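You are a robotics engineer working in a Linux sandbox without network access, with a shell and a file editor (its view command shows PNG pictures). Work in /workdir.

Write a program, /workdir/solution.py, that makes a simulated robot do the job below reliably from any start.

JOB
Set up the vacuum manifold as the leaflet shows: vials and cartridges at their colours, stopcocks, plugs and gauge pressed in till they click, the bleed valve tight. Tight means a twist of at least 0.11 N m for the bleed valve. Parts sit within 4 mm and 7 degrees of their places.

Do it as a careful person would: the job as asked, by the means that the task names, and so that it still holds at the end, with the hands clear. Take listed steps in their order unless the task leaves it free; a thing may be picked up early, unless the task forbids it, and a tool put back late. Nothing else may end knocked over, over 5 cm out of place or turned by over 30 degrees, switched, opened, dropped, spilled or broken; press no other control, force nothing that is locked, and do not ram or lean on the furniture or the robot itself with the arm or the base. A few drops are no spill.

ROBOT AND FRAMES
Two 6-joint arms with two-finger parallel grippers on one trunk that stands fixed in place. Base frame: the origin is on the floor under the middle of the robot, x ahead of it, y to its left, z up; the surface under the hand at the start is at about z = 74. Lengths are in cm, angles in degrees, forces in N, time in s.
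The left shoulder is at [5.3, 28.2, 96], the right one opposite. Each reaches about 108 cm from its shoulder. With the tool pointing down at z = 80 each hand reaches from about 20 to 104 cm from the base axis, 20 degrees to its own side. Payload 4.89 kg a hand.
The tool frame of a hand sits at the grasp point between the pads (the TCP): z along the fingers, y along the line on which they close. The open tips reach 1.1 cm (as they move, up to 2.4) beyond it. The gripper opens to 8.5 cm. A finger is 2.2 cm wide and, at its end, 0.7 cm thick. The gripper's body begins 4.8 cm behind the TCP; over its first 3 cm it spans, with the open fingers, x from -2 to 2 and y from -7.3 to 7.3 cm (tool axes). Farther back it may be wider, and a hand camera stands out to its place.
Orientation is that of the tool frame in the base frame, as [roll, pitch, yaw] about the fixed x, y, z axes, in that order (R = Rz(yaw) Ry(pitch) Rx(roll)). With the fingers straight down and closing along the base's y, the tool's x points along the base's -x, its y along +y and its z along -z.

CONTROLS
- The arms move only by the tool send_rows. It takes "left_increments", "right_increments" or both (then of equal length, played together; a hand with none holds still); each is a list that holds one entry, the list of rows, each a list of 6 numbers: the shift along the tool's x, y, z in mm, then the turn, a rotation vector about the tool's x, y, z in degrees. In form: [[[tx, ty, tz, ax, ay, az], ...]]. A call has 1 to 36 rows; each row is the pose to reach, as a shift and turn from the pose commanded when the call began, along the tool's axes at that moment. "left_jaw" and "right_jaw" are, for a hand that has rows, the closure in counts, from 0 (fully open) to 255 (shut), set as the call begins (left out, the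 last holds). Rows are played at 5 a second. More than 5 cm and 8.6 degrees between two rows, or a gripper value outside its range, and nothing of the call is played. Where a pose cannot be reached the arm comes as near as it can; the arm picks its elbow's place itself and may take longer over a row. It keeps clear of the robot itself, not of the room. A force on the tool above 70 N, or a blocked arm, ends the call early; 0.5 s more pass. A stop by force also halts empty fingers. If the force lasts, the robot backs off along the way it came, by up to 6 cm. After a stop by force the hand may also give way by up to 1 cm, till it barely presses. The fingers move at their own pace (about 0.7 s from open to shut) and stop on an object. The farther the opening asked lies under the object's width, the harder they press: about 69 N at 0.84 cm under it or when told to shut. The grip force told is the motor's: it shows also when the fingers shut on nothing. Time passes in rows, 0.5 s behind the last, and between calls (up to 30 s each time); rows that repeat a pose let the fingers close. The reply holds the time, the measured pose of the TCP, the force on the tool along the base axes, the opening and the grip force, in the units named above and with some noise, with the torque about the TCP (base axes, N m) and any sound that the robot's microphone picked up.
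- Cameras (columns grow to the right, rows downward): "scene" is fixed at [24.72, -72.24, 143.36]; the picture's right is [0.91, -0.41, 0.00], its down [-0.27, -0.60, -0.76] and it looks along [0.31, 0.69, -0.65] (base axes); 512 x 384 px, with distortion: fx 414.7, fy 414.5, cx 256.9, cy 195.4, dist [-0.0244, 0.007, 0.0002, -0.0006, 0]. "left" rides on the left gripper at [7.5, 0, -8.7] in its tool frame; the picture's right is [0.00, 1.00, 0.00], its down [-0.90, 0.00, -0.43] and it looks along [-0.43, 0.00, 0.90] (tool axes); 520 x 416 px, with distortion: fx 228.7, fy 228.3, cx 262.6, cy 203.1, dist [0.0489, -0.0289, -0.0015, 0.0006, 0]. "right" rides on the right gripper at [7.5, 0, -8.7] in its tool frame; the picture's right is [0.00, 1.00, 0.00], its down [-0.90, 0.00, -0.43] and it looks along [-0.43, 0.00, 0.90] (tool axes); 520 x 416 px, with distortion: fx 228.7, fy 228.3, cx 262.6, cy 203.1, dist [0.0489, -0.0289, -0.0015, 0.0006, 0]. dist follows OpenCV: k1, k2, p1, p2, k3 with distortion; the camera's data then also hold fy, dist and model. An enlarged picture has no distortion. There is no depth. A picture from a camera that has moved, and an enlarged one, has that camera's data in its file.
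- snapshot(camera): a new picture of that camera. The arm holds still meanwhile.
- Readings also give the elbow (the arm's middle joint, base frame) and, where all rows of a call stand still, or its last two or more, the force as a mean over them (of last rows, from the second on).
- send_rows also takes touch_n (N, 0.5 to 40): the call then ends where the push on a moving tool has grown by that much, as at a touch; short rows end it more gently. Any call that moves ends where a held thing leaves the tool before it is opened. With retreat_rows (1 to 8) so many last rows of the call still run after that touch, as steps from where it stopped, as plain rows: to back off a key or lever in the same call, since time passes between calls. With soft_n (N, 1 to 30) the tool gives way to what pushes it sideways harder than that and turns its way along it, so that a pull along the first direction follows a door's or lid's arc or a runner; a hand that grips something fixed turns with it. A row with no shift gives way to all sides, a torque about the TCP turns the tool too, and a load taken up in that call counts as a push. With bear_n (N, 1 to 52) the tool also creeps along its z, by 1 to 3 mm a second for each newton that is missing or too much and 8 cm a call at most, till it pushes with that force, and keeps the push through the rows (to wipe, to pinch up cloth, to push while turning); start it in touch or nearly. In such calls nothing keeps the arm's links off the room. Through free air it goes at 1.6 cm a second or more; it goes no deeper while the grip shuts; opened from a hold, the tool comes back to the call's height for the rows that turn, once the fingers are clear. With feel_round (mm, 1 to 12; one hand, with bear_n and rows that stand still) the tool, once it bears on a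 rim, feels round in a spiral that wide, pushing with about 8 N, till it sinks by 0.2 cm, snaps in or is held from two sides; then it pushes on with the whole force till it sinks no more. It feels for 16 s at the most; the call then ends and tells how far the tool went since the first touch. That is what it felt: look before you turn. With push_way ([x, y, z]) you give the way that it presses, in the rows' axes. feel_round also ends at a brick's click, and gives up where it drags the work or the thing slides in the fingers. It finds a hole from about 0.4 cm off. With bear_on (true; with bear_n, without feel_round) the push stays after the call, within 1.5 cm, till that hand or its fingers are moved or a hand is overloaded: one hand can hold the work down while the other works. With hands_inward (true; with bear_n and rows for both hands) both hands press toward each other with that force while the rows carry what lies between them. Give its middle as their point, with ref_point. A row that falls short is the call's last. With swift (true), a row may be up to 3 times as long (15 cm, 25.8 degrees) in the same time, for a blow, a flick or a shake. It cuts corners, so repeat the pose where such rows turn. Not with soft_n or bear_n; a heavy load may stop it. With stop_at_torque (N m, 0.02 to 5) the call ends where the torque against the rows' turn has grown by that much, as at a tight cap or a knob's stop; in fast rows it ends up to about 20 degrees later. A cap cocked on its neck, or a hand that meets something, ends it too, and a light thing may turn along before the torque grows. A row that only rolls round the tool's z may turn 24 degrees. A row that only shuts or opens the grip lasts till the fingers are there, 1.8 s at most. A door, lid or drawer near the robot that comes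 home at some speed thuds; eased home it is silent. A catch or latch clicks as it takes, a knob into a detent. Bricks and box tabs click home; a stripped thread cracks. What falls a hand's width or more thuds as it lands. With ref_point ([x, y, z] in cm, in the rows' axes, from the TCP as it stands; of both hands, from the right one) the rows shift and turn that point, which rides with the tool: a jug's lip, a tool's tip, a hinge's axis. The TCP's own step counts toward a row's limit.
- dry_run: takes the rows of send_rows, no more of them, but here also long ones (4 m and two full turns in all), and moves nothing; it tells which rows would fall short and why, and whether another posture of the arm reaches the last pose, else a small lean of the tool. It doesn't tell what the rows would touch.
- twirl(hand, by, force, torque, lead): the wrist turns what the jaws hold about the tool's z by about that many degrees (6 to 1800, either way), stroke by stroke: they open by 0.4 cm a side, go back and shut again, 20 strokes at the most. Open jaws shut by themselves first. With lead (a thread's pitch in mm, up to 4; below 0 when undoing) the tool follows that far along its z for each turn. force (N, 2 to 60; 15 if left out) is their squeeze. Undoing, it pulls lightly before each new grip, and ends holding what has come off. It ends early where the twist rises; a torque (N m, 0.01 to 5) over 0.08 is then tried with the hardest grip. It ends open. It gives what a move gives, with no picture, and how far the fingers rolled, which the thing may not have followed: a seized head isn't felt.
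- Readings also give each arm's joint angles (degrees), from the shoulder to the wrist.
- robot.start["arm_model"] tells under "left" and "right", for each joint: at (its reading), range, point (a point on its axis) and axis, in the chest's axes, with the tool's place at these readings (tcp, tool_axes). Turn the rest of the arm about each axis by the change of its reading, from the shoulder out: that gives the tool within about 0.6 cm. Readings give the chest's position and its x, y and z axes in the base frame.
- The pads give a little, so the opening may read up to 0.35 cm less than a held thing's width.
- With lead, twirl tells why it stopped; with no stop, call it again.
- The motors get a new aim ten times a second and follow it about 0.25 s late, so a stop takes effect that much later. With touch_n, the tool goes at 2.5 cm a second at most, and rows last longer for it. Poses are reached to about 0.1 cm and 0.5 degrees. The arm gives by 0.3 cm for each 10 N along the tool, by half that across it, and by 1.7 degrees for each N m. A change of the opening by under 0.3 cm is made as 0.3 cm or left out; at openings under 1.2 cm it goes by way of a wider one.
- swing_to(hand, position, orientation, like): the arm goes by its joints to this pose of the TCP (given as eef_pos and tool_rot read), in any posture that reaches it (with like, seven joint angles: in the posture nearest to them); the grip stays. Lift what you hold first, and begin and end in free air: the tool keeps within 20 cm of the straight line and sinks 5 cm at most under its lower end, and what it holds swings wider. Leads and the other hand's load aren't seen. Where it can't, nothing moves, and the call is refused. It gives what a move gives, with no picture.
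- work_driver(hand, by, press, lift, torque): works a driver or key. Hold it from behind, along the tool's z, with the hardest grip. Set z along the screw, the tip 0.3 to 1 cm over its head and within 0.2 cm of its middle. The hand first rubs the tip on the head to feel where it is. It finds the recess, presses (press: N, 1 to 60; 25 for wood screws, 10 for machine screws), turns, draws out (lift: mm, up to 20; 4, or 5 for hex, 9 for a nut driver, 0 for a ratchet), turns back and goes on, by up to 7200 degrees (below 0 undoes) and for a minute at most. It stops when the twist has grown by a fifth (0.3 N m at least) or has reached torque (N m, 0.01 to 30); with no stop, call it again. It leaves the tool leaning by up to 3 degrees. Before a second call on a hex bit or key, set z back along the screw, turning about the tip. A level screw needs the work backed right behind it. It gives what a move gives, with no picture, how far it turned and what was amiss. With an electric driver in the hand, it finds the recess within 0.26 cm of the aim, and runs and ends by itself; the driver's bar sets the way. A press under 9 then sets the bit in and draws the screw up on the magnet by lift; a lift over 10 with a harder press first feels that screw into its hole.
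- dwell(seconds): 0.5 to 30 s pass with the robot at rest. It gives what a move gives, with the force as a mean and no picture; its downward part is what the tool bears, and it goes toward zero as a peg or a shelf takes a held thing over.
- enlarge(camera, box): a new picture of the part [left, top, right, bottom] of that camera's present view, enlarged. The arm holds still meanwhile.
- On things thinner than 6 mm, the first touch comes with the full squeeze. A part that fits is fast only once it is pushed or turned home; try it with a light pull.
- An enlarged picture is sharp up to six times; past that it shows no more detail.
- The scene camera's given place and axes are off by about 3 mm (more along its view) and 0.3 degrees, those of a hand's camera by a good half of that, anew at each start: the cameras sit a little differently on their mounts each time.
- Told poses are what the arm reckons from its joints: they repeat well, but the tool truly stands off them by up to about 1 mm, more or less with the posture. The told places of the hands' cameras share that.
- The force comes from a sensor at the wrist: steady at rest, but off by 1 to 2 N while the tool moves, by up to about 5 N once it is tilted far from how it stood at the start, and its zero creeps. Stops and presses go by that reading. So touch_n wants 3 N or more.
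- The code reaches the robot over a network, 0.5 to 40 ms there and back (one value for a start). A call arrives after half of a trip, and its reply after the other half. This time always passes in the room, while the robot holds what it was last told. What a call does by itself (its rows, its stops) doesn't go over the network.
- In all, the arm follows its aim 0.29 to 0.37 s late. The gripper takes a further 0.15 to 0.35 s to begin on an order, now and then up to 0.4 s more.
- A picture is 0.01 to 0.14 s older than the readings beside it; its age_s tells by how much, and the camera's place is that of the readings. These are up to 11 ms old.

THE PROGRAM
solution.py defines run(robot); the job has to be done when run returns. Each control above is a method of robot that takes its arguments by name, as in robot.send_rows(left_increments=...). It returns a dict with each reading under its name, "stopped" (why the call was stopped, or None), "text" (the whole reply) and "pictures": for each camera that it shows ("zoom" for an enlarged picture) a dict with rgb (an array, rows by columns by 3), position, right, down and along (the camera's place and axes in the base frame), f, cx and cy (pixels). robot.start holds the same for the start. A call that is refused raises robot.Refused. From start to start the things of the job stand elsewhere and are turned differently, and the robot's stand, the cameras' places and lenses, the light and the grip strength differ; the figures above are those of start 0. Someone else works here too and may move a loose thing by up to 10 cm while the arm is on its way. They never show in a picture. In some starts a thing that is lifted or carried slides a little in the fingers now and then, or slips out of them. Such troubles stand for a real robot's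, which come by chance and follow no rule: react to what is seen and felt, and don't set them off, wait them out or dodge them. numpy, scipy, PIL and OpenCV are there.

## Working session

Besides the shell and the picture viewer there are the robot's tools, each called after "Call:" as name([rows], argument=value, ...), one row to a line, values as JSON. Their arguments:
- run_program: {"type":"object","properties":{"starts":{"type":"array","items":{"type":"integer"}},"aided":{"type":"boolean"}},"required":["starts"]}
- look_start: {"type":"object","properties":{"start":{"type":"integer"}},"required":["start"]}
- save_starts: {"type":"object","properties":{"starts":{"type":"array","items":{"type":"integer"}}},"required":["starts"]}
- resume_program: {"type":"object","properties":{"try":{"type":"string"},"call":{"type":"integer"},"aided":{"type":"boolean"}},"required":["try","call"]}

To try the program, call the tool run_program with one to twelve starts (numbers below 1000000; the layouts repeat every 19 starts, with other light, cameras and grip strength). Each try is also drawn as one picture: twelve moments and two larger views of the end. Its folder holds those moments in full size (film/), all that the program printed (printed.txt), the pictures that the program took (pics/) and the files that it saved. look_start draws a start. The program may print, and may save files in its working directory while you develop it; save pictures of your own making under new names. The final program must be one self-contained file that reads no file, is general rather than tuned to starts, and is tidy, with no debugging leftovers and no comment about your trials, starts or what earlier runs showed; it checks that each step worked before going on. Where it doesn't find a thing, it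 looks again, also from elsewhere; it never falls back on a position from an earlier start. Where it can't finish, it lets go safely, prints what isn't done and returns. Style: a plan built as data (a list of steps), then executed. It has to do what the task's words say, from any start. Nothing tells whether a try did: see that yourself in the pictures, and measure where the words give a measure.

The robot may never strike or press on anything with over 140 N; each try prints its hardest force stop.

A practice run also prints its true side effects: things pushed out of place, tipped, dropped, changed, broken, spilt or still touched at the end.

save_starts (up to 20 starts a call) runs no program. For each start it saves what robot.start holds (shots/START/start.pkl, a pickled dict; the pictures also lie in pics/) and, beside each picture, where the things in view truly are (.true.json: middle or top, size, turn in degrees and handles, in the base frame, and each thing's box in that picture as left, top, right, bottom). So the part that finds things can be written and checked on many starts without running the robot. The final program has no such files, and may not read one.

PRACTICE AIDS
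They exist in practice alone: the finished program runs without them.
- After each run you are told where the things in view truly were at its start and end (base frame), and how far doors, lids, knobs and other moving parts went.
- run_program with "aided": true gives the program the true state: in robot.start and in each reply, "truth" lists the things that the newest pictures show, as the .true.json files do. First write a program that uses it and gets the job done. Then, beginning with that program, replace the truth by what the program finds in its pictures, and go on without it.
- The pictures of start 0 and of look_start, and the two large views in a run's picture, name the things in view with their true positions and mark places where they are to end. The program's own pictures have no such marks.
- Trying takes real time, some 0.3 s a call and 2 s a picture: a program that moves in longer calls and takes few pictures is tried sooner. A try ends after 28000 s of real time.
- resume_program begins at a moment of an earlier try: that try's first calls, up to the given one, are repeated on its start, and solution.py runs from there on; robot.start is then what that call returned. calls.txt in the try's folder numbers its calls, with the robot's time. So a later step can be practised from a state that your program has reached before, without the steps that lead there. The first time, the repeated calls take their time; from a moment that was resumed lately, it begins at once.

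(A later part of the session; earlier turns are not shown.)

```bash
cd /workdir && for d in $(ls -d runs/030_* runs/031_* | sort); do echo "== $d $(cmp -s $d/solution.py solution.py && echo SAME || echo DIFF)"; grep -vE "^(Step|Check):" $d/printed.txt | cut -c1-200; done
```

```text
== runs/030_start138 SAME
  the fingers missed the stopcock
The manifold is set up.
== runs/030_start139 SAME
The manifold is set up.
== runs/030_start140 SAME
  the stopcock slipped out of the fingers
  the stopcock is no longer where it was
  the fingers missed the stopcock
The manifold is set up.
== runs/030_start141 SAME
  the stopcock is no longer where it was
The manifold is set up.
== runs/030_start142 SAME
  the fingers missed the stopcock
  the fingers missed the stopcock
The manifold is set up.
== runs/031_start143 SAME
  the lid slipped out of the fingers
  the stopcock slipped out of the fingers
  no stopcock is found
  no stopcock is found
  no stopcock is found
  no stopcock is found
  no stopcock is found
  no stopcock is found
Not done: stopcock at red, blue cartridge, green cartridge, yellow cartridge, red cartridge
== runs/031_start144 SAME
  the fingers missed the plug
The manifold is set up.
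== runs/031_start145 SAME
  the carrier slipped out of the fingers
The manifold is set up.
== runs/031_start146 SAME
  the carrier is no longer where it was
  the plug slipped out of the fingers
  the fingers missed the stopcock
The manifold is set up.
== runs/031_start147 SAME
  the gauge slipped out of the fingers
The manifold is set up.
== runs/031_start148 SAME
  the plug has slid too far in the fingers
The manifold is set up.
== runs/031_start149 SAME
  the red vial slipped out of the fingers
  the stopcock slipped out of the fingers
  the red cartridge slipped out of the fingers
The manifold is set up.
```

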